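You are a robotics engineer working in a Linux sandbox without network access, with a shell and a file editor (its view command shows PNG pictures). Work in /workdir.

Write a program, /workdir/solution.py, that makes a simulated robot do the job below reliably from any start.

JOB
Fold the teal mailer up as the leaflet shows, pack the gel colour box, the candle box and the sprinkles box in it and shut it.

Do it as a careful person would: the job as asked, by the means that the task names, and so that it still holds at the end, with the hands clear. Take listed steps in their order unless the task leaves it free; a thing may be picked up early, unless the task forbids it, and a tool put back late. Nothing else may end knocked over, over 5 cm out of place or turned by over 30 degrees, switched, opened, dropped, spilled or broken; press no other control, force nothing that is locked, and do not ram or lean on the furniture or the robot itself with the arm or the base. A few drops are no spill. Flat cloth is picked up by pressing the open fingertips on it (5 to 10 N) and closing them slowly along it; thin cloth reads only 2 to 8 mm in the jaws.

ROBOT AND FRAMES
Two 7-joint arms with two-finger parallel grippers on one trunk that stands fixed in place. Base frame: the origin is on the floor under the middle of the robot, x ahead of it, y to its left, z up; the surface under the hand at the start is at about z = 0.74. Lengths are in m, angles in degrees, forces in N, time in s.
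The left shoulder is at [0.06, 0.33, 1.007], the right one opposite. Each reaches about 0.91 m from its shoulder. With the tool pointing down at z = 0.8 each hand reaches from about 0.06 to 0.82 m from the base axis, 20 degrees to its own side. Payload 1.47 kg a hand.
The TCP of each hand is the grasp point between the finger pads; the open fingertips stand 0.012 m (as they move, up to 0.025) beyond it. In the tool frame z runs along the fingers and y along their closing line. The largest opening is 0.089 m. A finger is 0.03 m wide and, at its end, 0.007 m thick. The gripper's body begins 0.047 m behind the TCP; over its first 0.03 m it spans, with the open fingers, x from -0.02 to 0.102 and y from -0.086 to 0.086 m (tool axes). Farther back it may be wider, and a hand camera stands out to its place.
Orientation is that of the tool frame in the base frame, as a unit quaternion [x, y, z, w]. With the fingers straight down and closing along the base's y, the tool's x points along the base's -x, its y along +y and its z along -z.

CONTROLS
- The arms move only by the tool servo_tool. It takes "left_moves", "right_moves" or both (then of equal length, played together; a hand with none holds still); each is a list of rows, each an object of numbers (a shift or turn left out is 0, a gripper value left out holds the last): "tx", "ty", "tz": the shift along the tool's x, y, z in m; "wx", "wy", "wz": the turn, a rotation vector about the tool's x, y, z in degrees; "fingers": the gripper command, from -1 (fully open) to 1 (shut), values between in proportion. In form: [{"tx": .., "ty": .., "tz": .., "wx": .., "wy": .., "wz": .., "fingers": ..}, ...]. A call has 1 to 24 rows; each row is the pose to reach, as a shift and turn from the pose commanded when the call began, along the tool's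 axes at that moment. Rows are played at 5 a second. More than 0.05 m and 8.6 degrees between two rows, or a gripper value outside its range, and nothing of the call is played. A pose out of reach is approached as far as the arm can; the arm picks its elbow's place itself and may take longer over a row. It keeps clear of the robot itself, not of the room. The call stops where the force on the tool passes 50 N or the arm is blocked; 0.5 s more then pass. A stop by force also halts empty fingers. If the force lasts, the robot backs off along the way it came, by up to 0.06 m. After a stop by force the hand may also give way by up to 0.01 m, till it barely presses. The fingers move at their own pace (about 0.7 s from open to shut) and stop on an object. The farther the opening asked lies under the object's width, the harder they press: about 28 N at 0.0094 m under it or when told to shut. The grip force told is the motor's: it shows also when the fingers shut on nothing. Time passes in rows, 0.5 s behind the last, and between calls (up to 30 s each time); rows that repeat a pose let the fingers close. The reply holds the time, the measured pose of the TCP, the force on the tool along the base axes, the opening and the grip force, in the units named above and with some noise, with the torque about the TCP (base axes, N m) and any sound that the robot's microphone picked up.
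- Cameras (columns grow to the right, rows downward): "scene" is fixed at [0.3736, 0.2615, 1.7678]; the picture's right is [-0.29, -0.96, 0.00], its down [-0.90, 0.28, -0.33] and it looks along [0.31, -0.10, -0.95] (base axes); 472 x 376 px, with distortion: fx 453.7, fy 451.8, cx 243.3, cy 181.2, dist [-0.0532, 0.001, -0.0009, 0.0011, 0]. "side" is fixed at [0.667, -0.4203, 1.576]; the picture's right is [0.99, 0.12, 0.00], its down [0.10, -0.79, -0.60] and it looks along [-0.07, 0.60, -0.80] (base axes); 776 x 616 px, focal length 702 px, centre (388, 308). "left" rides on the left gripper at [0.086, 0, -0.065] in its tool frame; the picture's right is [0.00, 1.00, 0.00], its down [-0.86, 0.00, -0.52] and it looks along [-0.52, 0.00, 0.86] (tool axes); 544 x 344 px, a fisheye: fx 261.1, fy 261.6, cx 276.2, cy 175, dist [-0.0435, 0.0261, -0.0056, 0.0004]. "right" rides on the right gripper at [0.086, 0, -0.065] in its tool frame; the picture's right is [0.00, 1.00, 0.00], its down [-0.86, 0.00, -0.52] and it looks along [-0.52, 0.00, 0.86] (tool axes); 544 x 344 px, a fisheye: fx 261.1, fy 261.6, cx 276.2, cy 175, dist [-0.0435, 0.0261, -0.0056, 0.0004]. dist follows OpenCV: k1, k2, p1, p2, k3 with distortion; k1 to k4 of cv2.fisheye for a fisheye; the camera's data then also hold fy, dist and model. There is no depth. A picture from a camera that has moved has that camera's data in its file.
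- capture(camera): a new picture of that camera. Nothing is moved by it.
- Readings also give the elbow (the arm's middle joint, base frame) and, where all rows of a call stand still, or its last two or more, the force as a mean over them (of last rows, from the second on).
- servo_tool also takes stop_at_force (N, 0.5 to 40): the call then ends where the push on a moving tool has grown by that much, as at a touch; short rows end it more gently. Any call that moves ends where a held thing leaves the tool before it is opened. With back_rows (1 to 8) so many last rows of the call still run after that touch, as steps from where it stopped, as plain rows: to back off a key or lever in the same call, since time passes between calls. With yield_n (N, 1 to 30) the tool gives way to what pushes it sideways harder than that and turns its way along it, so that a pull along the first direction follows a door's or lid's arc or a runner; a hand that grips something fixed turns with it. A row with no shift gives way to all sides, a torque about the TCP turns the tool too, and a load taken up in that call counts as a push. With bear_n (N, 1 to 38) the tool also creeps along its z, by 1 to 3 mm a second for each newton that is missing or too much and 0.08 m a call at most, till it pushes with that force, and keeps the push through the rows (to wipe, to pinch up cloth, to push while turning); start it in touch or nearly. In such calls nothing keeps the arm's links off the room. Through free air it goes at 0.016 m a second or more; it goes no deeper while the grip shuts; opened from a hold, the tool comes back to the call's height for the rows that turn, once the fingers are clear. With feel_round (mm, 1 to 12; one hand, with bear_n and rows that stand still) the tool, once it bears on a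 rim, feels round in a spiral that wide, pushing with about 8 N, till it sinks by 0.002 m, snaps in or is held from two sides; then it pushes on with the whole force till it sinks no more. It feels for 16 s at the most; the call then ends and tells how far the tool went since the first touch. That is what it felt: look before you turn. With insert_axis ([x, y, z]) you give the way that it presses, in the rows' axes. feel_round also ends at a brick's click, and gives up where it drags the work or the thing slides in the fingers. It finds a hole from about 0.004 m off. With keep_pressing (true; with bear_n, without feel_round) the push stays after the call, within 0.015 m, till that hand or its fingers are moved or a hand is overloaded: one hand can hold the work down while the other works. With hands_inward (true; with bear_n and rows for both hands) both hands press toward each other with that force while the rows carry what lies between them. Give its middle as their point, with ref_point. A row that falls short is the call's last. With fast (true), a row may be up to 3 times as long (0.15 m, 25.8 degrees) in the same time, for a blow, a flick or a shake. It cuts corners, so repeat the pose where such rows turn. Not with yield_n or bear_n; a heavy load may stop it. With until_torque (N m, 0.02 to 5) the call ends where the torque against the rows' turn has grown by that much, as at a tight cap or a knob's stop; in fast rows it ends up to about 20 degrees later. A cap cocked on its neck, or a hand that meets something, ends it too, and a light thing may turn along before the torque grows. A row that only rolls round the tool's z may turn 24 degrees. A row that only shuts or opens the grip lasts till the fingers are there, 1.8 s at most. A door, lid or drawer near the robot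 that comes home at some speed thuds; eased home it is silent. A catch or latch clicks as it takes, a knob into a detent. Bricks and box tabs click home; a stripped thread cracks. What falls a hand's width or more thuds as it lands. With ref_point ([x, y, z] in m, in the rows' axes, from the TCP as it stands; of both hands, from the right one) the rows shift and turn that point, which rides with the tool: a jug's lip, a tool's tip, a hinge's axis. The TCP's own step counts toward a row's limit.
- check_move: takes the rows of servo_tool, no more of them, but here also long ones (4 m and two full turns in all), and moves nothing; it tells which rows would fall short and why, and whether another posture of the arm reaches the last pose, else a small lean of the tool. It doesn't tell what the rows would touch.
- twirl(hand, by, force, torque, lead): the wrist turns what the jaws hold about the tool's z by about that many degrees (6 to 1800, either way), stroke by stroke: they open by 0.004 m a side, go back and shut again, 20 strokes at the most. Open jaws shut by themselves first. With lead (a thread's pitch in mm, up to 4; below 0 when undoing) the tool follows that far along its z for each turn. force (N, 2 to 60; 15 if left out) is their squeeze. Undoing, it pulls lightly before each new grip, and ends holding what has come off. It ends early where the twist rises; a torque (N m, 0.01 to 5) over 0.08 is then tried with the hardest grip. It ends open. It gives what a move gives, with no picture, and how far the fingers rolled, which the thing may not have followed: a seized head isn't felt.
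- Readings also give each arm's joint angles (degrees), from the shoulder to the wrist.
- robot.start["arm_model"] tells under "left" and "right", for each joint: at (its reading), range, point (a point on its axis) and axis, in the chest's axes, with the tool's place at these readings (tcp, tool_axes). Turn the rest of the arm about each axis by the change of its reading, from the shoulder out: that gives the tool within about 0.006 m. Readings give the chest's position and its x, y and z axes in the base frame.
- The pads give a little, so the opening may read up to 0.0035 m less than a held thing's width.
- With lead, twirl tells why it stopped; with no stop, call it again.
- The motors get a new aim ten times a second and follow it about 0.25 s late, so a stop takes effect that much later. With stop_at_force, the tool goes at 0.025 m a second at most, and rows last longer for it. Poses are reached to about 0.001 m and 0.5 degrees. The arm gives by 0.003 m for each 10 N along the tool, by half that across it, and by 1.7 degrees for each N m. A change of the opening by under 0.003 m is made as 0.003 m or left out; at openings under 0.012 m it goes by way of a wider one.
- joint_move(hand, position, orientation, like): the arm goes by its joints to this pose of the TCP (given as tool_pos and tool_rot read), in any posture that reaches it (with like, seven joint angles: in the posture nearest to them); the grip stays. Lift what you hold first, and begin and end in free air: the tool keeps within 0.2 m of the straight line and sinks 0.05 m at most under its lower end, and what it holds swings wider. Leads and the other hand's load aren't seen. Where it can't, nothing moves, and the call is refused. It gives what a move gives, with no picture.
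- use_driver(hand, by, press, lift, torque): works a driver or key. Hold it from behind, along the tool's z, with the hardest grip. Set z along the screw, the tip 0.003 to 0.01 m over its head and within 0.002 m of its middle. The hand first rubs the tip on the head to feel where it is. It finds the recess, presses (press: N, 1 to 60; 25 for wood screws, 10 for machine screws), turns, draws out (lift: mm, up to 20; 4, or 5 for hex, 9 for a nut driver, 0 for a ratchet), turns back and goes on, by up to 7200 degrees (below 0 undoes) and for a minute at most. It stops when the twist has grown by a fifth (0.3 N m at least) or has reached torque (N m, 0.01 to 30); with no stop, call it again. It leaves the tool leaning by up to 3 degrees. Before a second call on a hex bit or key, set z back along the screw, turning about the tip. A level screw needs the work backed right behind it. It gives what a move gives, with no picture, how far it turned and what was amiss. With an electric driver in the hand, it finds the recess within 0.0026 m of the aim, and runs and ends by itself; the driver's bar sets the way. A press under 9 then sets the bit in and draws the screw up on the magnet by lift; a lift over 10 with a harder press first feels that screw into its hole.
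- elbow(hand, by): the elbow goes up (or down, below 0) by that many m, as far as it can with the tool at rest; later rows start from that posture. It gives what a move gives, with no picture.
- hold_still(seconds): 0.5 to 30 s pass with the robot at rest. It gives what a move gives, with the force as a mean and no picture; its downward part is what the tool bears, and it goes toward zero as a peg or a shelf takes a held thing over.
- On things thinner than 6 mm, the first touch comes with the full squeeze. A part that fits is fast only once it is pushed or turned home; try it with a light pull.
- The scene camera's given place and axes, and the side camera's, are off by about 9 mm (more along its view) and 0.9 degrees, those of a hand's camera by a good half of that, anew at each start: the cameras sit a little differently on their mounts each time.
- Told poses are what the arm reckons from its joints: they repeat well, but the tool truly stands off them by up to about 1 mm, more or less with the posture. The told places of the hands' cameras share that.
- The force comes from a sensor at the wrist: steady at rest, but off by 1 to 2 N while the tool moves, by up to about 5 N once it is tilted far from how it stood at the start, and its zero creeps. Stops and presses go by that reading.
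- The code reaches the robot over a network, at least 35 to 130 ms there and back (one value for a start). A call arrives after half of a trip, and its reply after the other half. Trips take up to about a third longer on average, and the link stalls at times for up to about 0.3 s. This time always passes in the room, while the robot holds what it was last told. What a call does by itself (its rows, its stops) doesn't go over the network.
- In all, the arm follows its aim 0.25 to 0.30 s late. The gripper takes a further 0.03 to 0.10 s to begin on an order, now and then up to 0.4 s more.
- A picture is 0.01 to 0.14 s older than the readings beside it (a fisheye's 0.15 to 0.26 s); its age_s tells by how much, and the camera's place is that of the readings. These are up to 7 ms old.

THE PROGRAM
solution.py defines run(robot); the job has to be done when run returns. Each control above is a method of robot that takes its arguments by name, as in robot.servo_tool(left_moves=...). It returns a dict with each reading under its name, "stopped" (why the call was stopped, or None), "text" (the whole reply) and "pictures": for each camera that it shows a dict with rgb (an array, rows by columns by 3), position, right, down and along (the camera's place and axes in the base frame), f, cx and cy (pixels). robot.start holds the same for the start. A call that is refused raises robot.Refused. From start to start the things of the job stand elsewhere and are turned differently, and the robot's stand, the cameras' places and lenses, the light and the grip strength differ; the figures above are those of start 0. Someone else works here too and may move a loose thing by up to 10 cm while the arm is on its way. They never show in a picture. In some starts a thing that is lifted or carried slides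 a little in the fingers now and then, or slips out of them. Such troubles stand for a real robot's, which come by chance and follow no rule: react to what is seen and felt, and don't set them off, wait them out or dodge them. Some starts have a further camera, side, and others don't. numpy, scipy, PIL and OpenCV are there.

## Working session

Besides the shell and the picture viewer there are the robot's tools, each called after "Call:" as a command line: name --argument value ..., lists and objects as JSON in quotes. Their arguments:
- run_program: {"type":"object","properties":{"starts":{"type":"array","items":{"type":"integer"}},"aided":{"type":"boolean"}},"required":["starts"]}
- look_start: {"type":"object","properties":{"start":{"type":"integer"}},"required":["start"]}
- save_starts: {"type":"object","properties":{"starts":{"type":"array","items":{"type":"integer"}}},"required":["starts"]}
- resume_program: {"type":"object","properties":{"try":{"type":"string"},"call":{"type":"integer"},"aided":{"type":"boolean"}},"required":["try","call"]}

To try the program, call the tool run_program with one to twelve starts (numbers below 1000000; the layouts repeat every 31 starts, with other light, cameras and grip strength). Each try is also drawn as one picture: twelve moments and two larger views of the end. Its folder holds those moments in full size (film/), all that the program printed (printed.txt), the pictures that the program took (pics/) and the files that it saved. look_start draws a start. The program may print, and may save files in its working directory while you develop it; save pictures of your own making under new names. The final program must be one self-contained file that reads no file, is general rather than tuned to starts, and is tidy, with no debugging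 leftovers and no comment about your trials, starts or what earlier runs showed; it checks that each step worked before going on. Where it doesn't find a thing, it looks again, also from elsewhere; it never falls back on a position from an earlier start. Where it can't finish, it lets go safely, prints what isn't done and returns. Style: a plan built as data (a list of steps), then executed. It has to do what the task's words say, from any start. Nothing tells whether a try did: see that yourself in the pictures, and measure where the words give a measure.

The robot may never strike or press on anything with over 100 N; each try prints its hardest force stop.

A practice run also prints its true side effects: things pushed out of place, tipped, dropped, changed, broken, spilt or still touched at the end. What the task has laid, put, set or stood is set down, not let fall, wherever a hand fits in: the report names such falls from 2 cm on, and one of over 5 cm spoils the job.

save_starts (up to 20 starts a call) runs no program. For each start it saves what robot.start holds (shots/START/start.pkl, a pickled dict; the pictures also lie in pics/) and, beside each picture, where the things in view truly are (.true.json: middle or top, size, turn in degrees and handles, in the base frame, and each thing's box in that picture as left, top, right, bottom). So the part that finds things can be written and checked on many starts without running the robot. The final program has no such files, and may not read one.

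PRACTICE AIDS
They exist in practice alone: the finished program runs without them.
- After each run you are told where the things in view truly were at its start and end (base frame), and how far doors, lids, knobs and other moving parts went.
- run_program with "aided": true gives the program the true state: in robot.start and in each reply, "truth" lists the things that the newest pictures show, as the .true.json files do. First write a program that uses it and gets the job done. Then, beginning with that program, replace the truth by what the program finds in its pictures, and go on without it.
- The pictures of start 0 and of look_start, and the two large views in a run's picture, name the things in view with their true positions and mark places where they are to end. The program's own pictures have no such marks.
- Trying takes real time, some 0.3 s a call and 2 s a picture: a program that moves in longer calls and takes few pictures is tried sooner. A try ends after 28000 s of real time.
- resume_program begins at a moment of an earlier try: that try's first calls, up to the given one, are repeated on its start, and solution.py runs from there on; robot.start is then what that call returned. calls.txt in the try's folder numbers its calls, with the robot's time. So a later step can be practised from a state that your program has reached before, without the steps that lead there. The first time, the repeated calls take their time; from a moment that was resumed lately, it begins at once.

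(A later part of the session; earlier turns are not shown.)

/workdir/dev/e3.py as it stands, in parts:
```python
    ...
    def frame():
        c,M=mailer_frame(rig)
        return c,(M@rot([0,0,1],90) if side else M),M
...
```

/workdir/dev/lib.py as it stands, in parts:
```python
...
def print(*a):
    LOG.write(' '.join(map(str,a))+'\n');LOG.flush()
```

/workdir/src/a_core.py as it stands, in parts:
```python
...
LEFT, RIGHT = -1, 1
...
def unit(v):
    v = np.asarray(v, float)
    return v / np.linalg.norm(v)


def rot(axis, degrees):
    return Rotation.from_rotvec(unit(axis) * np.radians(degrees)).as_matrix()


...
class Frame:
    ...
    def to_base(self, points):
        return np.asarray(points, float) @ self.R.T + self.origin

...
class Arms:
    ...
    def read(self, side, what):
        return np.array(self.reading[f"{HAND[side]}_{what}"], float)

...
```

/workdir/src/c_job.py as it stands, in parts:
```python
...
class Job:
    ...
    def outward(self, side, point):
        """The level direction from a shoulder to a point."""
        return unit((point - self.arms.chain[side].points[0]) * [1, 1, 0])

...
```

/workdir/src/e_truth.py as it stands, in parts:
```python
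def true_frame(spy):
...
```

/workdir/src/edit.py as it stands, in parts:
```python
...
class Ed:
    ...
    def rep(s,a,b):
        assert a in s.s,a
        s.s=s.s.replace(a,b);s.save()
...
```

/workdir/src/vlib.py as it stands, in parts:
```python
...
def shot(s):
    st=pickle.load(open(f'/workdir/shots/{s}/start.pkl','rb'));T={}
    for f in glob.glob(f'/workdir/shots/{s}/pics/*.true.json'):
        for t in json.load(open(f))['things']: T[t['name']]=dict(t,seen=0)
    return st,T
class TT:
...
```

```bash
cd /workdir/src; cat c_job.py
```

```text
# ------------------------------------------------------------------------------------- steps

TILTED, HOLDING = attitude(front=26), attitude(-Y, front=8)

SURVEY = [  # where the two hands look from: x, y, height and the heading of the camera
    ((340, 330, 190, -150), (330, -90, 250, 170)),
    ((560, 360, 240, 25), (550, -40, 170, -20)),
    ((400, 420, 250, 120), (440, -110, 240, -100)),
]


class Job:
    def __init__(self, robot):
        self.arms = Arms(robot)
        self.frame = None
        self.angles = {}

    def at(self, *args, **options):
        return self.frame.pose(*args, **options)

    def go(self, side, way, **pace):
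        self.arms.move({side: way}, **pace)

    def raised(self, side, by, width=None):
        return shifted(self.arms.aim[side], self.frame.R @ by, width)

    def beside(self, pose, by):
        return shifted(pose, self.frame.R @ by)

    def behind(self, panel, point, angles, R):
        """The pose that touches the outer face of `panel`, at this point of the flat blank, under these folds."""
        turn, shift = folded({**self.angles, **angles})[panel]
        return self.frame.touching(turn @ [*point, CARD / 2] + shift, -turn[:, 2], R)

    def wait(self, seconds):
        self.arms.reading = self.arms.robot.hold_still(seconds=float(seconds))

    def outward(self, side, point):
        """The level direction from a shoulder to a point."""
        return unit((point - self.arms.chain[side].points[0]) * [1, 1, 0])

    def give(self, side, force):
        """How far an arm yields to this force on its tool."""
        r = self.outward(side, self.arms.aim[side].p)
        return (0.45 * np.eye(3) + 0.18 * (np.outer(r, Z) + np.outer(Z, r))) @ force

    def bear_down(self, side, touch, force):
        """From just above `touch`, press straight down there and stay."""
        self.go(side, [touch] + [shifted(touch, -self.give(side, force * Z))] * 3, step=7)
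        for _ in range(4):
            missing = force * Z - self.arms.force(side)
            if abs(missing[2]) < 0.2 * force:
                return
            self.go(side, [shifted(self.arms.aim[side], -self.give(side, missing))] * 3)
        raise Failed("the hand did not come to bear on the mailer")

    def hold(self, side, spot, R, force, over=100):
        """Pin the card to the table at `spot`, coming over from where the hand is at this height."""
        touch = self.frame.touching(np.r_[spot, CARD / 2], Z, R)
        rise = max(0, touch.p[2] + over - self.arms.aim[side].p[2])
        self.go(side, [self.raised(side, rise * Z), shifted(touch, over * Z), shifted(touch, 18 * Z)])
        self.arms.tare(side)
        self.bear_down(side, touch, force)

    def turn_hand(self, side, R):
        """Go up and aside into free air and take a new attitude there, in the arm's plain posture."""
        aim = self.arms.aim[side]
        aside = self.at([side * 290, -20, 200], attitude(aim.R[:, 0] @ self.frame.R * [1, 1, 0]), aim.width)
        self.go(side, [shifted(aim, max(0, aside.p[2] - aim.p[2]) * Z), aside])
        self.arms.travel(side, aside._replace(R=self.frame.R @ R))

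    def clamp(self, side, y, z, R=HOLDING):
        """Pinch what stands upright at this side of the floor, from above."""
        self.go(side, backed(self.at([side * 105, y, z], R, 50), 95 - z))
        self.arms.tare(side)
        self.look()
        grip = self.at([side * 105, y, z], R)
        self.go(side, [grip._replace(width=40)] + [grip] * 3, step=20)
        log('width',self.arms.width(side),self.arms.read(side,'grasp_force'))

    def slide(self, side, goal):
        """Take the mailer, which this hand has hold of, over the table to `goal`."""
        self.go(side, self.frame.carried(self.arms.aim[side], goal), step=20, turn=5)
        self.frame = goal

    def let_go(self, side):
        here = self.arms.measured(side)._replace(width=35)
        self.go(side, [here._replace(width=self.arms.aim[side].width), here, here, backed(here, 85)])

    def survey(self):
        for stop in SURVEY:
            for side, (*tip, heading) in zip((LEFT, RIGHT), stop):
                self.arms.travel(side, BASE.pose(tip, attitude(rot(Z, heading) @ X), OPEN))
            self.look()

    def pry_side(self, side, front):
        """Lift the free edge of a side wall by friction and bend it till it stays up."""
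        R = attitude(right=4.5 * side, front=front)
        outer = int(np.sign(R[0, 1])) * side

        def pad(x, z):
            return self.at([side * x, -14 * bool(front), z], R, 72, outer, -bool(front))

        self.go(side, [pad(259, 60), pad(259, 8)])
        self.arms.tare(side)
        for z in (-0.5, -1.5, -2.5, -3.5):
            self.go(side, pad(258, z), step=4)
            if self.arms.force(side)[2] > 2.5:
                break
        for radius in (69, 67, 65):
            self.go(side, pad(176 + radius, z), step=3)
            if side * self.frame.R[:, 0] @ self.arms.force(side) > 5.5:
                break
        self.go(side, [pad(176 + radius * c, z + 69.5 * s) for c, s in map(cos_sin, range(4, 45, 8))])
        self.go(side, [pad(176 + radius * c, z + 69.5 * s) for c, s in map(cos_sin, range(52, 77, 8))])
        self.go(side, [pad(196, 86), pad(262, 86)])
        self.angles["top", side] = 32

    def take_handle(self, side, front):
        """Sweep the bent-up inner wall upright with one pad and pinch it."""
        R = attitude(front=front)
        outer = int(np.sign(R[0, 1])) * side
        sweep = [(260, 86), (260, 7), (246, 7), (240, 20), (231, 30), (215, 38), (195, 40)]
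        way = [self.at([side * x, 0, z], R, 80 if x > 220 else 60, outer) for x, z in sweep]
        self.go(side, way + [self.at([side * 178, 0, 40], R, 30)], step=30)
        self.go(side, [self.at([side * 178, 0, 40], R)] * 2)
        log('width',self.arms.width(side),self.arms.read(side,'grasp_force'))
        self.angles["top", side] = 50

    def make_handle(self):
        self.look()
        away = self.frame.R.T @ self.outward(RIGHT, self.frame.to_base([70, 0, 0]))
        self.arms.travel(LEFT, self.at([-215, 0, 110], attitude(), OPEN))
        self.hold(RIGHT, [70, 0], rot(np.cross(away, Z), 20) @ attitude(away), 20)
        self.pry_side(LEFT, 0)
        self.look()
        self.take_handle(LEFT, 0)

    def drag(self):
        self.go(RIGHT, [self.raised(RIGHT, [0, 0, 100]), BASE.pose([520, -130, 150], attitude(X), 0)])
        self.look()
        self.slide(LEFT, self.goal())
        self.look()

    def under_lid(self, end, angle):
        """The right hand's pose under the lid's wing, with the blank's tail turned up round a crease of the floor."""
        (c, s), radius = cos_sin(angle), 228 - end * HALF_DEPTH
        R = attitude(right=np.interp(angle, [30, 100], [75, 55]), front=np.interp(angle, [60, 100], [0, -8]))
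        return self.at([114, end * HALF_DEPTH + radius * c + 16 * s, radius * s - 17 * c], R)

    def lift_tail(self):
        grip, rest = self.arms.aim[LEFT], self.under_lid(FRONT, 13)
        self.arms.move({LEFT: [grip, self.frame.turned(grip, [0, -134, 0], X, 18)],
                        RIGHT: [self.beside(rest, [65, 0, 70]), self.beside(rest, [65, 0, 0])]}, step=30)
        self.go(RIGHT, rest, step=15)
        self.go(LEFT, self.frame.turned(grip, [0, -134, 0], X, 9), step=15)
        self.go(LEFT, [self.raised(LEFT, [0, 0, 0], 30)] + [self.raised(LEFT, [-15, 0, 0], OPEN)] * 2
                + [self.raised(LEFT, [-20, 0, 70], OPEN)])

    def kink_front(self):
        self.look()
        self.hold(LEFT, [35, -100], attitude(X), 22)
        self.look()
        self.go(RIGHT, [self.under_lid(FRONT, a) for a in (25, 35, 45, 55, 65, 74)], step=30)
        self.go(RIGHT, [self.under_lid(FRONT, a) for a in (62, 50, 40, 31)], step=30)
        self.go(LEFT, self.raised(LEFT, [0, 0, 65]), step=20)
        self.go(RIGHT, [self.under_lid(FRONT, a) for a in (20, 13)], step=20)
        self.angles["wall", FRONT] = 30

    def raise_back(self):
        self.look()
        self.hold(LEFT, [50, -32], attitude(X, right=-5, front=22), 27, over=60)
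        self.look()
        wall, R = ("wall", BACK), attitude(right=42, front=-8)
        self.go(RIGHT, [self.under_lid(BACK, a) for a in range(30, 101, 10)])
        self.go(RIGHT, [self.behind("lid", [100, 220], {wall: 120}, R)], step=20)
        self.go(RIGHT, [self.behind(wall, [80, 122], {wall: 116}, R)], step=15)
        self.go(RIGHT, [self.behind(wall, [80, 122], {wall: a}, R) for a in (125, 132, 139)])
        self.wait(30)
        self.go(RIGHT, [self.behind(wall, [80, 122], {wall: a}, R) for a in (125, 110, 95)])
        self.go(RIGHT, [self.raised(RIGHT, [10, 50, 0]), self.raised(RIGHT, [140, 50, 30])], step=30)
        self.angles.update({wall: 87, "lid": -10})

    def raise_front(self):
        self.look()
        wall, R = ("wall", FRONT), attitude(X)
        self.arms.move({LEFT: [self.raised(LEFT, [0, -10, 70]), self.at([-35, -152, 80], R)],
                        RIGHT: [self.at([210, 20, 60], attitude(right=42))]})
        self.hold(RIGHT, [82, 20], attitude(right=42), 30, over=25)
        self.look()
        self.go(LEFT, self.at([-35, -152, 6], R))
        sweep = [(143, 6), (140, 11), (133, 23), (125, 33), (115, 42), (99, 51), (81, 55)]
        self.go(LEFT, [self.at([-35, -y, z], R) for y, z in sweep], step=12)
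        self.go(LEFT, [self.behind(wall, [-35, -122], {wall: a}, R) for a in (100, 110, 120, 130, 138)])
        self.wait(30)
        self.go(LEFT, [self.behind(wall, [-35, -122], {wall: a}, R) for a in (125, 110, 95)]
                + [self.at([-35, -100, 60], R), self.at([-35, -100, 100], R)])
        self.angles[wall] = 87

    def fold_ear(self, side, end):
        self.look()
        ear = "ear", side, end
        R = attitude(side * X, right=side * (24 if end == BACK else 12), front=24 if end == BACK else 0)

        def push(angle):
            radius = np.interp(angle, [0, 70, 140], [56, 44, 40])
            return self.behind(ear, [side * (105 + radius), end * np.interp(angle, [70, 130], [107, 88])], {ear: angle}, R)

        start = self.beside(push(0), [0, end * 14, 0])
        if end == BACK:
            self.go(side, [self.at([side * 215, 0, 100], R), self.beside(start, [side * 45, 0, 45]), start])
        else:
            self.go(side, [self.beside(start, [0, 0, 60]), start])
        self.go(side, [push(a) for a in range(0, 161, 16)])
        self.wait(3)
        self.go(side, [push(135), push(115), self.beside(push(100), [side * 25, -22 * (end == BACK), 60])], step=20)
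        self.angles[ear] = 88

    def change_holds(self):
        self.look()
        self.go(RIGHT, [self.raised(RIGHT, [0, 0, 25]), self.at([200, 10, 80], attitude(right=35))])
        self.hold(LEFT, [-60, 0], attitude(-X, right=-5), 25)

    def lay_handle_back(self):
        self.look()
        R = attitude(-X, right=-8)
        self.turn_hand(LEFT, R)
        way = [(165, 110), (165, 52), (195, 48), (212, 34), (222, 18), (226, 8)]
        self.go(LEFT, [self.at([-x, -10, z], R) for x, z in way], step=20)
        self.go(LEFT, [self.at([-x, -10, z], R) for x, z in ((215, 40), (215, 100))], step=20)
        self.angles["top", LEFT] = 32

    def rolling(self, side, x, z, lean=0, width=0):
        """The pose with the back of the inner fingertip this far from the middle and this high."""
        turn = rot(Y, side * lean)
        return self.at([side * x, 0, z] + 7 * side * turn[:, 0], turn @ attitude(front=12), width, -side)

    def raise_side(self, side):
        self.look()
        for step, way in ((48, [(262, 100), (262, 10)]),
                          (15, [(247, 10), (240, 20, 5), (231, 30, 15), (215, 32, 30), (198, 28, 42), (184, 26, 45)]),
                          (15, [(174, 44, 38), (161, 62, 25)]),
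                          (15, [(146, 77, 15), (122, 89, 8)]),
                          (8, [(106, 93, 0, 30), (96, 95, 0, 74), (90, 96, 25, 74), (80, 98, 47, 74)])):
            self.go(side, [self.rolling(side, *point) for point in way], step=step)
        self.go(side, [self.astride(side, (67, 93), (118, 40), 19), self.astride(side, (65, 87), (116, 39))], step=8)

    def astride(self, side, inner, outer, front=26):
        """The pose with the tips of the two pads at these (distance from the middle, height)."""
        (dx, dz), (x, z) = np.subtract(outer, inner), np.add(outer, inner) / 2
        R = attitude(right=-side * np.degrees(np.arctan2(dz, dx)), front=front)
        return self.at([side * x, 0, z], R, np.hypot(dx, dz))

    def roll_side(self, side):
        self.go(side, [self.astride(side, *tips) for tips in (
            ((66, 78), (114, 38)), ((68, 58), (113, 36)), ((80, 40), (112, 32)), ((97, 28), (111, 28)))], step=6, turn=5)
        self.arms.tare(side)
        self.arms.heard = ""
        home = self.at([side * 104.8, 0, 14], TILTED, 8)
        self.go(side, [shifted(home, 9 * Z)] * 2)
        for force in (20, 30, 38, 46, 54):
            self.go(side, [shifted(home, -self.give(side, force * Z))] * 3, step=4)
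            if "click" in self.arms.heard or np.linalg.norm(self.arms.read(side, "force")) > 38:
                break
        require("click" in self.arms.heard, "the tabs did not click")
        self.angles.update({(name, side): 90 for name in ("outer", "top", "inner")})
        self.angles.update({("ear", side, end): 90 for end in (FRONT, BACK)})

    def pry_right(self):
        self.go(RIGHT, [self.at([215, -60, 120], attitude(X + Y, front=15), OPEN)])
        self.look()
        self.pry_side(RIGHT, 26)

    def pull_walls_up(self):
        """Draw the front and back walls upright with a fingertip on each right ear, and clamp the left ears."""
        self.look()
        R = attitude(X)
        self.go(RIGHT, [self.at([215, -20, 110], R, OPEN), self.at([108, 5, 110], R, OPEN), self.at([108, 5, 88], R, OPEN)])
        self.go(RIGHT, [self.at([108, 5, 70], R, OPEN), self.at([108, -3, 58], R, 42)], step=4)
        self.go(LEFT, self.raised(LEFT, [0, 0, 105]))
        self.turn_hand(LEFT, rot(Z, 35 * (self.frame.origin[1] < 200)) @ HOLDING)
        self.clamp(LEFT, 2, 6.2)
        self.go(RIGHT, self.raised(RIGHT, [0, 0, 50], OPEN))
        self.turn_hand(RIGHT, attitude(front=12))
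        self.slide(LEFT, Frame(535, self.frame.origin[1], -103))
        self.bear_down(LEFT, self.arms.aim[LEFT], 18)

    def hold_right_wall(self):
        self.press_top(RIGHT)
        self.turn_hand(RIGHT, HOLDING)
        self.clamp(RIGHT, 2, 30)
        self.let_go(LEFT)
        self.turn_hand(LEFT, attitude(front=12))
        self.slide(RIGHT, Frame(540, max(120, self.frame.origin[1] - 120), -90))
        self.bear_down(RIGHT, self.arms.aim[RIGHT], 18)

    def press_top(self, side):
        """Press the rolled edge of a side wall flat, so that its tabs sit deep in their slots."""
        self.let_go(side)
        touch = self.frame.touching([side * 102, 0, HEIGHT + 1], Z, self.frame.R.T @ self.arms.aim[side].R)
        self.go(side, [shifted(touch, 12 * Z)] * 2)
        self.arms.tare(side)
        self.bear_down(side, touch, 14)
        self.go(side, shifted(touch, 20 * Z))

    def clear_hands(self):
        self.press_top(LEFT)
        self.turn_hand(LEFT, attitude(-X, right=-55))
        self.go(RIGHT, self.at([105, 2, 30], HOLDING))
        self.slide(RIGHT, Frame(480, self.frame.origin[1], -90))
        self.let_go(RIGHT)

    def pack(self, name, place):
        """Put a box in the middle, or beside the middle and push it on toward that side."""
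        _, width, _ = SIZES[name]
        self.go(RIGHT, BASE.pose([480, -150, 160], attitude(Y - X), 80))
        item, foot = self.find(name)
        outward = self.outward(RIGHT, item.origin)
        R = attitude(X, right=8)
        if item.R[:, 0] @ rot(Z, 75) @ outward < 0:
            R = rot(Z, 180) @ R
        grip = item.pose([0, 0, foot + 7], R, width)
        self.go(RIGHT, shifted(grip, 70 * Z, 80))
        item, foot = self.find(name)
        grip = item.pose([0, 0, foot + 7], R, width)
        self.go(RIGHT, [shifted(grip, 40 * Z, 80), grip._replace(width=80)], step=30)
        self.go(RIGHT, [grip._replace(width=width - 12)] * 2)
        log('width',self.arms.width(RIGHT),self.arms.read(RIGHT,'grasp_force'))
        self.look()
        rest = self.at([place * 24, 4, CARD + 7], HOLDING, width)._replace(width=width - 12)
        self.go(RIGHT, [self.raised(RIGHT, 85 * Z), self.at([230, -15, 100], HOLDING, width - 12), shifted(rest, 90 * Z)], step=30, carrying=True)
        self.look()
        self.go(RIGHT, shifted(rest, 8 * Z), step=30, carrying=True)
        log('note feel',self.arms.feel(RIGHT, shifted(rest, -4 * Z), 3),self.arms.aim[RIGHT].p-rest.p)
        self.go(RIGHT, [self.raised(RIGHT, 0 * Z, width + 5)] * 2 + [self.raised(RIGHT, 30 * Z, width + 5)], step=15)
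        if place:
            clear = 24 - width / 2 - 14
            self.go(RIGHT, [self.at([place * x, 4, z], HOLDING) for x, z in ((clear, 38), (clear, 38), (clear, 11))], step=20)
            self.go(RIGHT, [self.at([place * x, 4, 11], HOLDING) for x in (27, 18)], step=8)
        self.go(RIGHT, [self.at([x, y, 110], HOLDING, self.arms.aim[RIGHT].width) for x, y in ((0, 0), (120, -20))])

    def pinch_lid(self):
        self.look()
        grip = self.at([-78, HALF_DEPTH, 157], attitude(-X, right=-55))
        self.go(LEFT, [backed(grip, 90)._replace(width=50), grip._replace(width=40)] + [grip] * 3, step=20)
        log('width',self.arms.width(LEFT),self.arms.read(LEFT,'grasp_force'))

    def fold_flap(self):
        def push(angle):
            R = attitude(X, right=30, front=np.interp(angle, [0, 90, 165], [-3, 10, 30]))
            return self.behind("flap", [20, 264.5 + 50], {"flap": angle}, R)

        self.turn_hand(RIGHT, attitude(X, right=30))
        self.look()
        start = self.beside(push(0), 14 * Y)
        self.go(RIGHT, [self.beside(start, [200, 10, 20]), start])
        self.go(RIGHT, [push(a) for a in range(0, 145, 12)])
        self.wait(5)
        self.go(RIGHT, [push(a) for a in (125, 105, 80)] + [self.beside(push(80), [120, -20, 40])])
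        self.angles["flap"] = 83

    def fold_wing(self, side):
        wing = "wing", side

        def push(angle):
            R = attitude(side * X, right=side * 60, front=np.interp(angle, [0, 90, 160], [-5, 5, 25]))
            return self.behind(wing, [side * (96.3 + 47), 202], {wing: angle}, R)

        self.look()
        start = self.beside(push(0), 14 * Y)
        self.go(side, [self.beside(start, [side * 90, -40, 40]), self.beside(start, [side * 60, 0, 20]), start])
        self.go(side, [push(a) for a in range(0, 161, 16)])
        self.wait(3)
        self.go(side, [push(a) for a in (135, 115, 95)] + [self.beside(push(95), [side * 70, 0, 20])])
        self.angles[wing] = 88

    def hold_beside_wing(self):
        R = attitude(-Y, front=20)
        self.turn_hand(RIGHT, R)
        self.go(RIGHT, self.at([150, -60, 110], R, 50))
        self.clamp(RIGHT, -22, 30, R)
        self.let_go(LEFT)

    def on_crease(self, angle, press):
        """The left fingertips on the crease between lid and flap, with the lid shut this far."""
        c, s = cos_sin(angle)
        return self.at([-30, HALF_DEPTH - 129.7 * s, CARD + HEIGHT + 129.7 * c - press], attitude(right=-12))

    def shut(self):
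        self.turn_hand(LEFT, attitude(right=-12))
        self.look()
        self.go(LEFT, [self.beside(self.on_crease(0, 0), [-150, 0, 40]), self.on_crease(0, -30), self.on_crease(0, -8)])
        self.arms.tare(LEFT)
        self.let_go(RIGHT)
        R = attitude(right=60, front=25)
        self.go(RIGHT, self.at([190, -80, 130], attitude(-Y, front=20), 0))
        self.turn_hand(RIGHT, R)
        self.go(LEFT, self.on_crease(0, 2), step=4)
        self.go(LEFT, [self.on_crease(a, 2) for a in range(5, 56, 5)])
        self.angles["lid"] = 55

    def tuck(self):
        def press(angle, radius=60):
            return shifted(self.behind("lid", [-15, 134.8 + radius], {"lid": angle}, attitude(right=-12)), -2 * Z)

        R = attitude(right=60, front=25)
        self.look()
        self.go(LEFT, [press(55, 125), press(55)], step=10)
        self.look()
        self.go(RIGHT, [self.at([200, -110, 110], R), self.at([20, -110, 92], R)])
        for a in (55, 60, 65, 70, 74):
            self.arms.move({LEFT: press(a), RIGHT: self.behind("flap", [20, 264.5 + np.interp(a, [55, 74], [48, 26])], {"lid": a, "flap": np.interp(a, [65, 74], [118, 112])}, R)}, step=8)
        self.go(RIGHT, [self.raised(RIGHT, [0, -40, 0]), self.raised(RIGHT, [150, -40, 40])], step=20)
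        self.go(LEFT, press(82), step=4)
        self.bear_down(LEFT, press(89), 15)
        self.go(LEFT, self.raised(LEFT, 100 * Z), step=15)
        self.turn_hand(LEFT, attitude(-X))
        self.angles.update({"lid": 90, "flap": 90})
        self.look()


PLAN = [
    ("survey", Job.survey),
    ("handle", Job.make_handle),
    ("drag", Job.drag),
    ("tail", Job.lift_tail),
    ("kink", Job.kink_front),
    ("raise back", Job.raise_back),
    ("raise front", Job.raise_front),
    ("lay", Job.lay_handle_back),
    ("ear", Job.fold_ear, LEFT, BACK),
    ("ear", Job.fold_ear, LEFT, FRONT),
    ("change", Job.change_holds),
    ("ear", Job.fold_ear, RIGHT, BACK),
    ("ear", Job.fold_ear, RIGHT, FRONT),
    ("pry", Job.pry_right),
    ("pull", Job.pull_walls_up),
    ("raise side", Job.raise_side, RIGHT),
    ("roll", Job.roll_side, RIGHT),
    ("hold wall", Job.hold_right_wall),
    ("raise side", Job.raise_side, LEFT),
    ("roll", Job.roll_side, LEFT),
    ("clear", Job.clear_hands),
    ("pack", Job.pack, "gel colour box", LEFT),
    ("pack", Job.pack, "candle box", RIGHT),
    ("pack", Job.pack, "sprinkles box", 0),
    ("pinch lid", Job.pinch_lid),
    ("flap", Job.fold_flap),
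    ("wing", Job.fold_wing, RIGHT),
    ("hold", Job.hold_beside_wing),
    ("wing", Job.fold_wing, LEFT),
    ("shut", Job.shut),
    ("tuck", Job.tuck),
]
```

```bash
cd /workdir/src; cat d_dev.py e_truth.py fake.py vlib.py edit.py sm lg; cat ../dev/model0.py | head -60
```

```text
# ================================================================= DEV HARNESS
import pickle
LOG=open('log.txt','w')
def log(*a):
    LOG.write(' '.join(map(str,a))+'\n');LOG.flush()
np.set_printoptions(precision=1,suppress=True,linewidth=200)
class Spy:
    def __init__(s,robot):
        s.r=robot;s.Refused=robot.Refused;s.start=dict(robot.start);s.T={};s.n=0;s.data=[];s.looks=[];s.fake=type(robot).__name__=='Fake';s.job=None
        s.resumed='arm_model' not in s.start or s.start.get('clock',0)>0
        s.take(s.start)
    def take(s,r):
        for t in r.get('truth') or []: s.T[t['name']]=dict(t,seen=s.n)
    def angles(s,r=None):
        ts=r.get('truth') or [] if r else s.T.values()
        return ' '.join('%s=%.0f'%(''.join(w[0] for w in t['name'].split()[2:]),t['now']) for t in sorted(ts,key=lambda t:t['name']) if abs(t.get('now',0))>1.5)
    def note(s,r,kind):
        import sys
        s.n+=1;s.take(r);f=sys._getframe(2);who=[]
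        while f and len(who)<1:
            if f.f_code.co_name not in('move','travel','picture','go','wait','feel'): who.append('%s:%d'%(f.f_code.co_name,f.f_lineno-f.f_code.co_firstlineno))
            f=f.f_back
        m=s.T.get('teal mailer',{})
        if 'clock' in r and 'left_force' in r:
            M=s.job.frame.R if s.job and s.job.frame else np.eye(3)
            F=lambda h:'%.0f,%.0f,%.0f'%tuple(np.round(M.T@r[h+'_force'])+0.)
            extra=[l for l in r['text'].split('\n') if 'short' in l or 'stopped' in l or 'heard' in l or 'click' in l]
            a=s.angles(r);old=getattr(s,'olda',{});new=dict(x.split('=') for x in a.split())
            for t in r.get('truth') or []:
                if 'now' in t: new.setdefault(''.join(w[0] for w in t['name'].split()[2:]),'0')
            for t in r.get('truth') or []:
                if t['name'] in SIZES or 'board' in t['name']: new[t['name'][:3]]='%d,%d,%d/%d/%d'%(*[round(v*500)*2 for v in t['centre']],t['yaw'],t['tilt'])
            ch=' '.join('%s=%s'%kv for kv in new.items() if old.get(kv[0],'0')!=kv[1]);old.update(new);s.olda=old
            mm='m%s,%s,%s/%d/%d'%(*[int(v*1000) for v in m['centre']],m['yaw'],m['tilt']) if m else ''
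            log('#%d t%.0f'%(s.n,r['clock']),kind+who[0],mm if mm!=getattr(s,'oldm','') else '',ch,'L',F('left'),'R',F('right'),*[e[:230] for e in extra]);s.oldm=mm
        s.data.append((s.n,who[0],{k:v for k,v in r.items() if k not in('pictures',)},{k:tuple(v) for k,v in s.job.arms.aim.items()} if s.job else None,r.get('pictures') if kind=='P ' else None))
        return r
    def servo_tool(s,**k): return s.note(s.r.servo_tool(**k),'')
    def hold_still(s,**k): return s.note(s.r.hold_still(**k),'W ')
    def joint_move(s,**k):
        try: return s.note(s.r.joint_move(**k),'J ')
        except s.Refused as e: s.n+=1;log('#%d refused'%s.n,k['hand'],e);raise
    def elbow(s,**k):
        q=s.job.arms.reading[k['hand']+'_joint angles']
        try: r=s.note(s.r.elbow(**k),'E ');log('note elbow',k['hand'],*np.int32(q),'->',*np.int32(r[k['hand']+'_joint angles']),r['stopped'] or '');return r
        except s.Refused as e: s.n+=1;log('#%d refused'%s.n,k['hand'],e);raise
    def capture(s,**k): return s.note(s.r.capture(**k),'P ')
    def check_move(s,**k): s.n+=1;return s.r.check_move(**k)
_chain=Chain.__init__
def _init(self,start,hand): _chain(self,start if 'arm_model' in start and not start.get('clock') else START0,hand)
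Chain.__init__=_init
_require=require
def dev_run(robot,first=0,last=None,truth=True,offset=0,aim=None):
    global require,print,STEP
    spy=Spy(robot);spy.n=offset;print=log
    if spy.fake: require=lambda c,m:None
    job=Job(spy);spy.job=job;job.spy=spy
    if aim: job.arms.aim={k:Pose(np.array(p),np.array(R),w) for k,(p,R,w) in aim.items()}
    if truth: use_truth(job,spy)
    try:
        for STEP,(name,step,*args) in list(enumerate(PLAN))[first:last]:
            log('==',STEP,name,'after call',spy.n);step(job,*args)
            if not spy.fake: 
                log('   ',spy.angles())
    except (Failed,robot.Refused) as e:
        log('FAILED',e);spy.capture(camera='scene')
    except Exception:
        import traceback;log(traceback.format_exc())
        if spy.fake: raise
    if not spy.fake: spy.capture(camera='scene');pickle.dump(spy.data,open('data.pkl','wb'));pickle.dump(spy.looks,open('looks.pkl','wb'))
def true_frame(spy):
    T=spy.T;m=T['teal mailer'];A=[[0,0]];B=[m['centre'][:2]]
    for n,p in (('front wall',(0,-66.5)),('back wall',(0,66.5)),('left outer wall',(-108.3,0)),('right outer wall',(108.3,0))):
        t=T.get('teal mailer '+n)
        if t and t['seen']==m['seen']: A.append(p);B.append(t['pivot'][:2])
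    A=np.array(A,float);B=np.array(B)*1000;a=A-A.mean(0);b=B-B.mean(0)
    w=(a*a).sum();yaw=m['yaw']
    if w>1: yaw+=wrap(np.degrees(np.arctan2((a[:,0]*b[:,1]-a[:,1]*b[:,0]).sum(),(a*b).sum()))-yaw)*w/(w+57**2)
    return Frame(*(B.mean(0)-rot(Z,yaw)[:2,:2]@A.mean(0)),yaw)
TRUE_NAME={('wall',-1):'front wall',('wall',1):'back wall','lid':'lid','flap':'tuck flap'}
for _s in HAND:
    TRUE_NAME.update({k:HAND[_s]+' '+v for k,v in {('ear',_s,-1):'front ear',('ear',_s,1):'back ear',('wing',_s):'lid wing',('outer',_s):'outer wall',('top',_s):'wall top',('inner',_s):'inner wall'}.items()})
def true_angles(spy): return {k:spy.T['teal mailer '+v]['now'] for k,v in TRUE_NAME.items() if 'teal mailer '+v in spy.T}
def use_truth(job,spy):
    if spy.fake and globals().get('TRAY'):
        job.frame=Frame(*TRAY);job.angles={k:90 for k in PANELS if k[0] in('wall','ear','outer','top','inner')}
    def shoot(what):
        if spy.fake or job.frame is None: return
        import time,sys;time.sleep(0.3);P={}
        for c in ('scene','left','right'):
            if what=='mailer' or c!='left': r=spy.r.capture(camera=c);spy.n+=1;spy.take(r);P[c]=r['pictures'][c]
        spy.looks.append(dict(n=spy.n,step=STEP,who=sys._getframe(2).f_code.co_name,what=what,pictures=P,frame=(*job.frame.origin[:2],job.frame.yaw),angles=dict(job.angles),T=dict(spy.T),reading={k:v for k,v in r.items() if k.startswith(('left','right'))}))
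    def look():
        shoot('mailer')
        if not spy.fake or job.frame is None: job.frame=true_frame(spy);job.angles=true_angles(spy)
    job.find=lambda n:shoot(n) or (Frame(*np.array(spy.T[n]['centre'][:2])*1000,spy.T[n]['yaw']),spy.T[n]['foot_top_z'][0]*1000-740)
    job.look=look;look();f0=job.frame
    b=spy.T.get('black slate board') or spy.T.get('sprinkles box')
    if b:
        c,s=np.abs(cos_sin(b['yaw']));edge=b['centre'][1]*1000+140*c+75*s
        job.goal=lambda:Frame(*GOAL) if globals().get('GOAL') else Frame(np.clip(f0.origin[0]+5,455,490 if edge<-30 else 460),max(140,edge+272),-90)
def tabs(job,s='right'):
    if job.spy.fake: return
    T=job.spy.T;a=np.cumsum([T['teal mailer %s %s'%(s,k)]['now'] for k in('outer wall','wall top','inner wall')])
    p=np.array([108.3,1.5])+sum(l*np.array(cos_sin(x)) for l,x in zip((67.9,6.9,69.9),a))
    log('note tab',p,a,'w %.1f %.0f'%(job.arms.reading[s+'_grip_width']*1000,job.arms.reading[s+'_grasp_force']))
"""Kinematic stand-in for the robot: catches errors, reach and joint limits."""
import traceback,sys,pickle,json,glob,os
import numpy as np
from scipy.spatial.transform import Rotation as Rot
import builtins
exec(open('/workdir/dev/kin.py').read())
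CLEAR=os.environ.get('CLEAR');C={};exec(open('/workdir/src/clear.py').read(),C)
class Fake:
    class Refused(Exception): pass
    def __init__(s,start,G):
        s.G=G;s.start=pickle.load(open(f'/workdir/shots/{start}/start.pkl','rb'))
        T={}
        for f in glob.glob(f'/workdir/shots/{start}/pics/*.true.json'):
            for t in json.load(open(f))['things']: T[t['name']]=t
        s.T=T;s.start['truth']=list(T.values());s.fake=True
        H=('left','right')
        s.arm={h:Arm(s.start,h) for h in H};s.q={h:s.arm[h].q0.copy() for h in H}
        if os.environ.get('FROM'):
            run,call=os.environ['FROM'].split();d=[d for d in pickle.load(open(f'/workdir/runs/{run}/data.pkl','rb')) if d[0]<=int(call) and 'left_joint angles' in d[2]][-1]
            s.q={h:np.array(d[2][h+'_joint angles']) for h in H};s.start.update({k:v for k,v in d[2].items() if k.startswith(H)},clock=1)
        s.P={h:s.arm[h].fk(s.q[h])[:2] for h in H};s.w={h:0.089 for h in H};s.t=0;s.n=0;s.trace=[];s.hits={};s.near={}
    def reply(s):
        s.n+=1
        r={'stopped':None,'text':'','clock':round(s.t,1),'truth':list(s.T.values()),'pictures':s.start['pictures']}
        for h in s.P:
            r.update({h+'_tool_pos':list(s.P[h][0]),h+'_tool_rot':list(Rot.from_matrix(s.P[h][1]).as_quat()),h+'_force':[0,0,0.],h+'_ft_torque':[0,0,0],h+'_grip_width':max(s.w[h],0.002),h+'_grasp_force':0,h+'_joint angles':[float(v) for v in s.q[h].round()]})
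        return r
    def servo_tool(s,left_moves=None,right_moves=None,**k):
        mv={h:m for h,m in (('left',left_moves),('right',right_moves)) if m}
        P0=dict(s.P);bad={}
        for i in range(len(next(iter(mv.values())))):
            for h,m in mv.items():
                r=m[i];p0,R0=P0[h]
                p=p0+R0@[r.get(a,0) for a in ('tx','ty','tz')];R=R0@Rot.from_rotvec([r.get(a,0) for a in ('wx','wy','wz')],degrees=True).as_matrix()
                s.P[h]=(p,R);s.q[h][3]=max(s.q[h][3],40);s.q[h],miss=s.arm[h].solve(p,R,s.q[h],n=15)
                if 'fingers' in r: s.w[h]=(1-r['fingers'])*0.0445
                if miss>0.002 or (s.q[h]<s.arm[h].lo).any() or (s.q[h]>s.arm[h].hi).any(): bad[h]=(i,round(miss,3),s.q[h].round())
            s.arms();s.check(mv);s.t+=0.2;s.trace.append((s.n+1,dict(s.P),{h:q.copy() for h,q in s.q.items()},dict(s.w)))
        s.ext={h:(np.minimum(s.ext[h][0],q),np.maximum(s.ext[h][1],q)) for h,q in s.q.items()} if hasattr(s,"ext") else {h:(q,q) for h,q in s.q.items()}
        if bad:
            s.nbad=getattr(s,'nbad',0)+1
            if s.nbad<5: builtins.print(' call',s.n+1,traceback.extract_stack()[3].name,*[(h[0],round(b[1]*1000),list(map(int,b[2]))) for h,b in bad.items()])
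        s.t+=0.7;return s.reply()
    def arms(s):
        L=[]
        for h in s.q:
            p,R,P,_=s.arm[h].fk(s.q[h]);P=np.r_[P[3:5],[p-R[:,2]*.27,p-R[:,2]*.08]];L.append(np.concatenate([np.linspace(a,b,10) for a,b in zip(P,P[1:])]))
        d=np.linalg.norm(L[0][:,None]-L[1],axis=-1).min()*1000
        if d<140:
            w=s.who();s.near[w]=min(s.near.get(w,999),int(d))
    def who(s): return [f.name for f in traceback.extract_stack()][3]+str(s.G.get('STEP',''))
    def check(s,mv):
        if not CLEAR: return
        f=sys._getframe(2)
        while f.f_code.co_name in('move','feel','go','servo_tool','<lambda>'): f=f.f_back
        job=f.f_locals['self'];who='%s:%d'%(f.f_code.co_name,f.f_lineno-f.f_code.co_firstlineno)
        L={h:job.frame.carried(C['Pose'](p*1000,R,s.w[h]*1000),C['F0']) for h,(p,R) in s.P.items()}
        for h in mv:
            for k,v in C['clearance'](L[h],job.angles,L['left' if h=='right' else 'right'],limit=6).items():
                if k[0] in('tip','finger') and not k[1].startswith('other'): k=('F',k[1])
                d=s.hits.setdefault((s.n+1,who,h[0]),{});d[k]=min(d.get(k,99),v)
    def joint_move(s,hand,position,orientation,like=None):
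        p=np.array(position);R=Rot.from_quat(orientation).as_matrix()
        q,miss=s.arm[hand].solve(p,R,like if like is not None else s.q[hand])
        if miss>0.002: builtins.print('call',s.n+1,'JUMP MISS',hand,miss)
        path=np.array([s.arm[hand].fk(x)[0] for x in np.linspace(s.q[hand],q,15)]);dev=path-np.linspace(path[0],path[-1],15)
        if os.environ.get('SWING'): builtins.print(' swing',s.who(),hand,np.int32(dev.min(0)*1000),np.int32(dev.max(0)*1000),np.int32(s.q[hand]),np.int32(q))
        s.t+=1+np.abs(q-s.q[hand]).max()/55;s.q[hand]=q;s.P[hand]=(p,R);return s.reply()
    def elbow(s,hand,by):
        for sw in np.linspace(s.q[hand][2],0,6): s.q[hand],miss=s.arm[hand].solve(*s.P[hand],s.q[hand],sw)
        s.t+=1.5;return s.reply()
    def capture(s,camera): return s.reply()
    def hold_still(s,seconds): s.t+=seconds;return s.reply()
if __name__=='__main__':
    os.makedirs('/tmp/fk',exist_ok=True);os.chdir('/tmp/fk')
    for st in sys.argv[1:]:
        G={};exec(compile(open('/workdir/solution.py').read(),'/workdir/solution.py','exec'),G)
        f=Fake(int(st),G);G['TRAY']=eval(os.environ.get('TRAY','None'));G['GOAL']=eval(os.environ.get('GOAL','None'));G['Job'].bear_down=lambda j,side,touch,force:j.go(side,touch,step=7);G['run'](f);print(st,'time',round(f.t),'calls',f.n,*[(h[0],list(map(int,a)),list(map(int,b))) for h,(a,b) in f.ext.items()])
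        if f.near: print('  near',f.near)
        for k,d in f.hits.items():
            if k[0]>=int(CLEAR): print(*k,' '.join('%s/%s=%.0f'%(*a,v) for a,v in d.items()))
import pickle,json,glob,sys,os,time
for f in ['a_core.py']+sorted(glob.glob('/workdir/src/b_*.py'))+['c_job.py']: exec(compile(open(os.path.join('/workdir/src',f)).read(),f,'exec'))
exec(open('/workdir/src/e_truth.py').read())
np.set_printoptions(precision=1,suppress=True,linewidth=200)
log=print
def shot(s):
    st=pickle.load(open(f'/workdir/shots/{s}/start.pkl','rb'));T={}
    for f in glob.glob(f'/workdir/shots/{s}/pics/*.true.json'):
        for t in json.load(open(f))['things']: T[t['name']]=dict(t,seen=0)
    return st,T
class TT:
    def __init__(s,T): s.T=T
def mosaic(ims,cols,w=None,labels=None):
    out=[]
    for i,im in enumerate(ims):
        im=np.ascontiguousarray(np.uint8(np.clip(im,0,255))[...,::-1])
        if w:
            h=int(w*ims[0].shape[0]/ims[0].shape[1]);s=min(w/im.shape[1],h/im.shape[0]);r=cv2.resize(im,None,fx=s,fy=s,interpolation=cv2.INTER_AREA)[:h,:w];im=np.zeros((h,w,3),np.uint8);im[:r.shape[0],:r.shape[1]]=r
        if labels: cv2.putText(im,str(labels[i]),(3,12),0,.4,(0,0,255),1)
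        out.append(im)
    while len(out)%cols: out.append(out[0]*0)
    cv2.imwrite('/workdir/v/a.png',np.vstack([np.hstack(out[i:i+cols]) for i in range(0,len(out),cols)]))
import re
class Ed:
    def __init__(s,f): s.f='/workdir/src/'+f;s.s=open(s.f).read()
    def sub(s,name,new,ind='    '):
        a=s.s.index('\n'+ind+'def %s('%name)+1;m=re.search(r'\n    def |\n\n\n\S' if ind else r'\n\n\n\S|\Z',s.s[a+5:]+'\n\n\nX');b=a+5+m.start()
        s.s=s.s[:a]+new.strip('\n')+('\n' if m.group().startswith('\n ') else '')+s.s[b:];s.save()
    def rep(s,a,b):
        assert a in s.s,a
        s.s=s.s.replace(a,b);s.save()
    def save(s): open(s.f,'w').write(s.s.rstrip('\n')+'\n')
#!/bin/bash
for d in $(/workdir/src/last $1); do echo $d; grep -v '^#' $d/log.txt | tr '\n' ' ' | sed 's/==/\n/g; s/after call//g; s/  */ /g' | tail -${2:-99} | cut -c1-220; echo; done; date
#!/bin/bash
# usage: lg dir from to
awk -v a=$2 -v b=$3 '/^#/{n=substr($1,2)+0} n>=a&&n<=b&&/^#|^width|^note/' /workdir/runs/$1/log.txt | sed 's/  */ /g' | cut -c1-${4:-170}
START0={'arm_model': {'left': {'at': [27.88, -5.77, 1.83, 109.52, 0.12, 76.26, -150.33], 'range': [[-175.0, 175.0], [-116.0, 118.0], [-175.0, 175.0], [-3.0, 181.0], [-175.0, 175.0], [-95.0, 178.0], [-175.0, 175.0]], 'point': [[0.06, 0.33, 0.0], [0.06, 0.33, 0.0], [0.034, 0.3438, 0.2915], [0.0793, 0.3179, 0.2968], [0.3843, 0.1439, 0.2906], [0.3843, 0.1439, 0.2906], [0.4504, 0.1064, 0.1936]], 'axis': [[0.0, 0.0, -1.0], [0.4677, 0.8839, 0.0], [0.0888, -0.047, -0.9949], [0.4955, 0.8686, 0.0032], [-0.8441, 0.4806, 0.2378], [0.495, 0.8689, 0.0011], [-0.0004, -0.0011, 1.0]], 'slides': [False, False, False, False, False, False, False], 'tcp': [0.4504, 0.1066, 0.0438], 'tool_axes': [[-1.0, 0.0, -0.0004], [0.0, 1.0, 0.0011], [0.0004, 0.0011, -1.0]]},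 'right': {'at': [-104.7, -28.03, 88.64, 108.08, 29.22, 74.71, 155.41], 'range': [[-175.0, 175.0], [-116.0, 118.0], [-175.0, 175.0], [-3.0, 181.0], [-175.0, 175.0], [-95.0, 178.0], [-175.0, 175.0]], 'point': [[0.06, -0.33, 0.0], [0.06, -0.33, 0.0], [0.0949, -0.1968, 0.2586], [0.1454, -0.2112, 0.2592], [0.4778, -0.3218, 0.2343], [0.4778, -0.3218, 0.2343], [0.547, -0.3533, 0.1374]], 'axis': [[0.0, 0.0, 1.0], [0.9673, -0.2537, 0.0], [0.1192, 0.4545, 0.8827], [0.2468, 0.8476, -0.4697], [0.8772, -0.4014, -0.2633], [0.4164, 0.9092, 0.0013], [0.0008, 0.0011, -1.0]], 'slides': [False, False, False, False, False, False, False], 'tcp': [0.5471, -0.3532, -0.0124], 'tool_axes': [[-1.0, 0.0004, -0.0008], [0.0004, 1.0, 0.0011], [0.0008, 0.0011, -1.0]]}}, 'chest axes': [[1.0, 0.0, 0.0], [0.0, 1.0, 0.0], [0.0, 0.0, 1.0]], 'chest position': [-0.0001, 0.0001, 1.0071], 'left_tool_rot': [0.0, 1.0, 0.001, 0.0], 'right_tool_rot': [0.0, 1.0, 0.001, 0.0]}
```

```bash
cd /workdir/src; ./mk 0,None; python3 fake.py 14
```

```text
 call 97 pull_walls_up ('l', 0, [-3, 22, 12, 128, -10, 23, -176])
 call 98 pull_walls_up ('l', 0, [-3, 22, 12, 128, -10, 23, -176])
 call 120 hold_right_wall ('l', 0, [-6, 9, 16, 129, -3, 34, -181])
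 call 121 hold_right_wall ('l', 0, [-17, 12, 7, 103, -2, 65, -202])
14 time 501 calls 221 ('l', [-42, -17, -109, 96, -69, -14, -202], [105, 34, 40, 159, 96, 93, 105]) ('r', [-35, -19, -37, 62, -45, -73, -157], [63, 70, 61, 165, 165, 67, 123])
  near {'hold_right_wall17': 139}
```

```bash
cd /workdir/src; ./mk 0,5; python3 fake.py 0 7 9 1 19 3 11 24 8 12 2>&1 | cut -c1-200
```

```text
0 time 72 calls 35 ('l', [-21, -17, -4, 97, 0, 17, -80], [5, 37, 8, 162, 20, 55, -20]) ('r', [-5, 9, 14, 53, -24, 31, -33], [33, 79, 50, 114, 62, 56, 25])
7 time 70 calls 35 ('l', [-21, -16, -5, 141, 0, 15, -72], [9, 5, 13, 160, 16, 43, 1]) ('r', [-7, 9, 10, 65, -23, 19, -38], [37, 72, 43, 114, 70, 56, 25])
9 time 71 calls 35 ('l', [-19, -15, -1, 119, 0, 15, -74], [8, 25, 12, 159, 17, 47, -1]) ('r', [-11, 9, 14, 61, -23, 31, -35], [31, 75, 50, 114, 66, 56, 25])
1 time 70 calls 34 ('l', [-2, -19, -19, 139, -5, 13, -72], [25, 7, 2, 161, 9, 43, 112]) ('r', [-10, 9, 15, 59, -22, 37, -34], [29, 77, 52, 114, 64, 56, 25])
19 time 73 calls 35 ('l', [6, -9, -7, 125, -8, 13, -55], [50, 20, 4, 156, 1, 45, 168]) ('r', [-19, 9, 12, 63, -19, 27, -35], [25, 72, 39, 114, 67, 63, 25])
  near {'make_handle1': 76, 'drag2': 81}
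3 time 70 calls 35 ('l', [-5, -24, -6, 144, -1, 13, -55], [27, 4, 7, 164, 13, 45, 24]) ('r', [-7, 3, 4, 74, -16, 10, -43], [36, 63, 29, 120, 73, 63, 24])
11 time 70 calls 35 ('l', [-18, -9, -4, 134, -2, 15, -72], [5, 9, 15, 154, 14, 43, 17]) ('r', [-10, 9, 13, 50, -23, 27, -31], [32, 80, 46, 114, 63, 56, 25])
24 time 70 calls 35 ('l', [-16, -8, -3, 134, -1, 15, -72], [7, 11, 13, 154, 14, 43, 19]) ('r', [-10, 9, 13, 49, -22, 26, -31], [30, 80, 45, 114, 63, 56, 25])
8 time 70 calls 34 ('l', [8, -23, -10, 136, -5, 12, -55], [33, 9, 1, 165, 1, 44, 92]) ('r', [-20, 9, 13, 63, -21, 28, -35], [27, 72, 40, 115, 67, 62, 25])
12 time 71 calls 34 ('l', [0, -25, -12, 135, 0, 12, -66], [24, 9, 0, 166, 6, 44, 89]) ('r', [-14, 9, 14, 53, -22, 33, -31], [29, 78, 47, 114, 64, 56, 25])
```

```bash
cd /workdir/src; cat > /tmp/p.py <<'E'
from edit import Ed
e=Ed('c_job.py')
e.rep("self.frame.R.T @ self.outward(RIGHT, self.frame.to_base([70, 0, 0]))","self.frame.R.T @ unit(self.outward(RIGHT, self.frame.to_base([70, 0, 0])) + np.interp(self.frame.yaw, [-30, 20], [0, 1]) * (Y - X))")
e.rep("rot(np.cross(away, Z), 20)","rot(np.cross(away, Z), np.interp(self.frame.yaw, [-30, 20], [20, 32]))")
E
PYTHONPATH=. python3 /tmp/p.py; ./mk 0,5; python3 fake.py 19 1 8 12 2>&1 | cut -c1-200; python3 - <<'E'
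exec(open('vlib.py').read())
for s in (19,1,8,12):
    st,T=shot(s);f=true_frame(TT(T));print(s,f.origin,f.yaw)
E
```

```text
 call 8 make_handle ('r', 0, [32, 45, -9, 72, 43, 62, 260])
 call 9 make_handle ('r', 0, [33, 54, -8, 72, 48, 52, 263])
 call 10 make_handle ('r', 0, [33, 56, -7, 71, 48, 51, 262])
 call 24 drag ('r', 0, [67, 13, -46, 115, 11, 57, 375])
19 time 75 calls 36 ('l', [6, -9, -7, 125, -8, 13, -55], [50, 20, 4, 156, 1, 45, 168]) ('r', [11, 8, -46, 61, 11, 50, 260], [66, 69, -7, 114, 95, 84, 375])
  near {'make_handle1': 118, 'drag2': 122}
1 time 72 calls 35 ('l', [-2, -19, -19, 139, -5, 13, -72], [25, 7, 2, 161, 9, 43, 112]) ('r', [-6, 9, 12, 58, -11, 37, -39], [20, 76, 47, 114, 67, 56, 25])
8 time 71 calls 35 ('l', [8, -23, -10, 136, -5, 12, -55], [33, 9, 1, 165, 1, 44, 92]) ('r', [-17, 9, 11, 63, -14, 25, -35], [21, 71, 38, 114, 67, 63, 25])
12 time 72 calls 35 ('l', [0, -25, -12, 135, 0, 12, -66], [24, 9, 0, 166, 6, 44, 89]) ('r', [-12, 9, 12, 53, -15, 29, -32], [22, 78, 45, 114, 65, 56, 25])
19 [574.7  68.  740. ] 21.67574128950608
1 [584.9 175.1 740. ] -6.166516533594695
8 [562.4 147.4 740. ] -19.064013919320505
12 [563.9 178.7 740. ] -16.757003167672863
```

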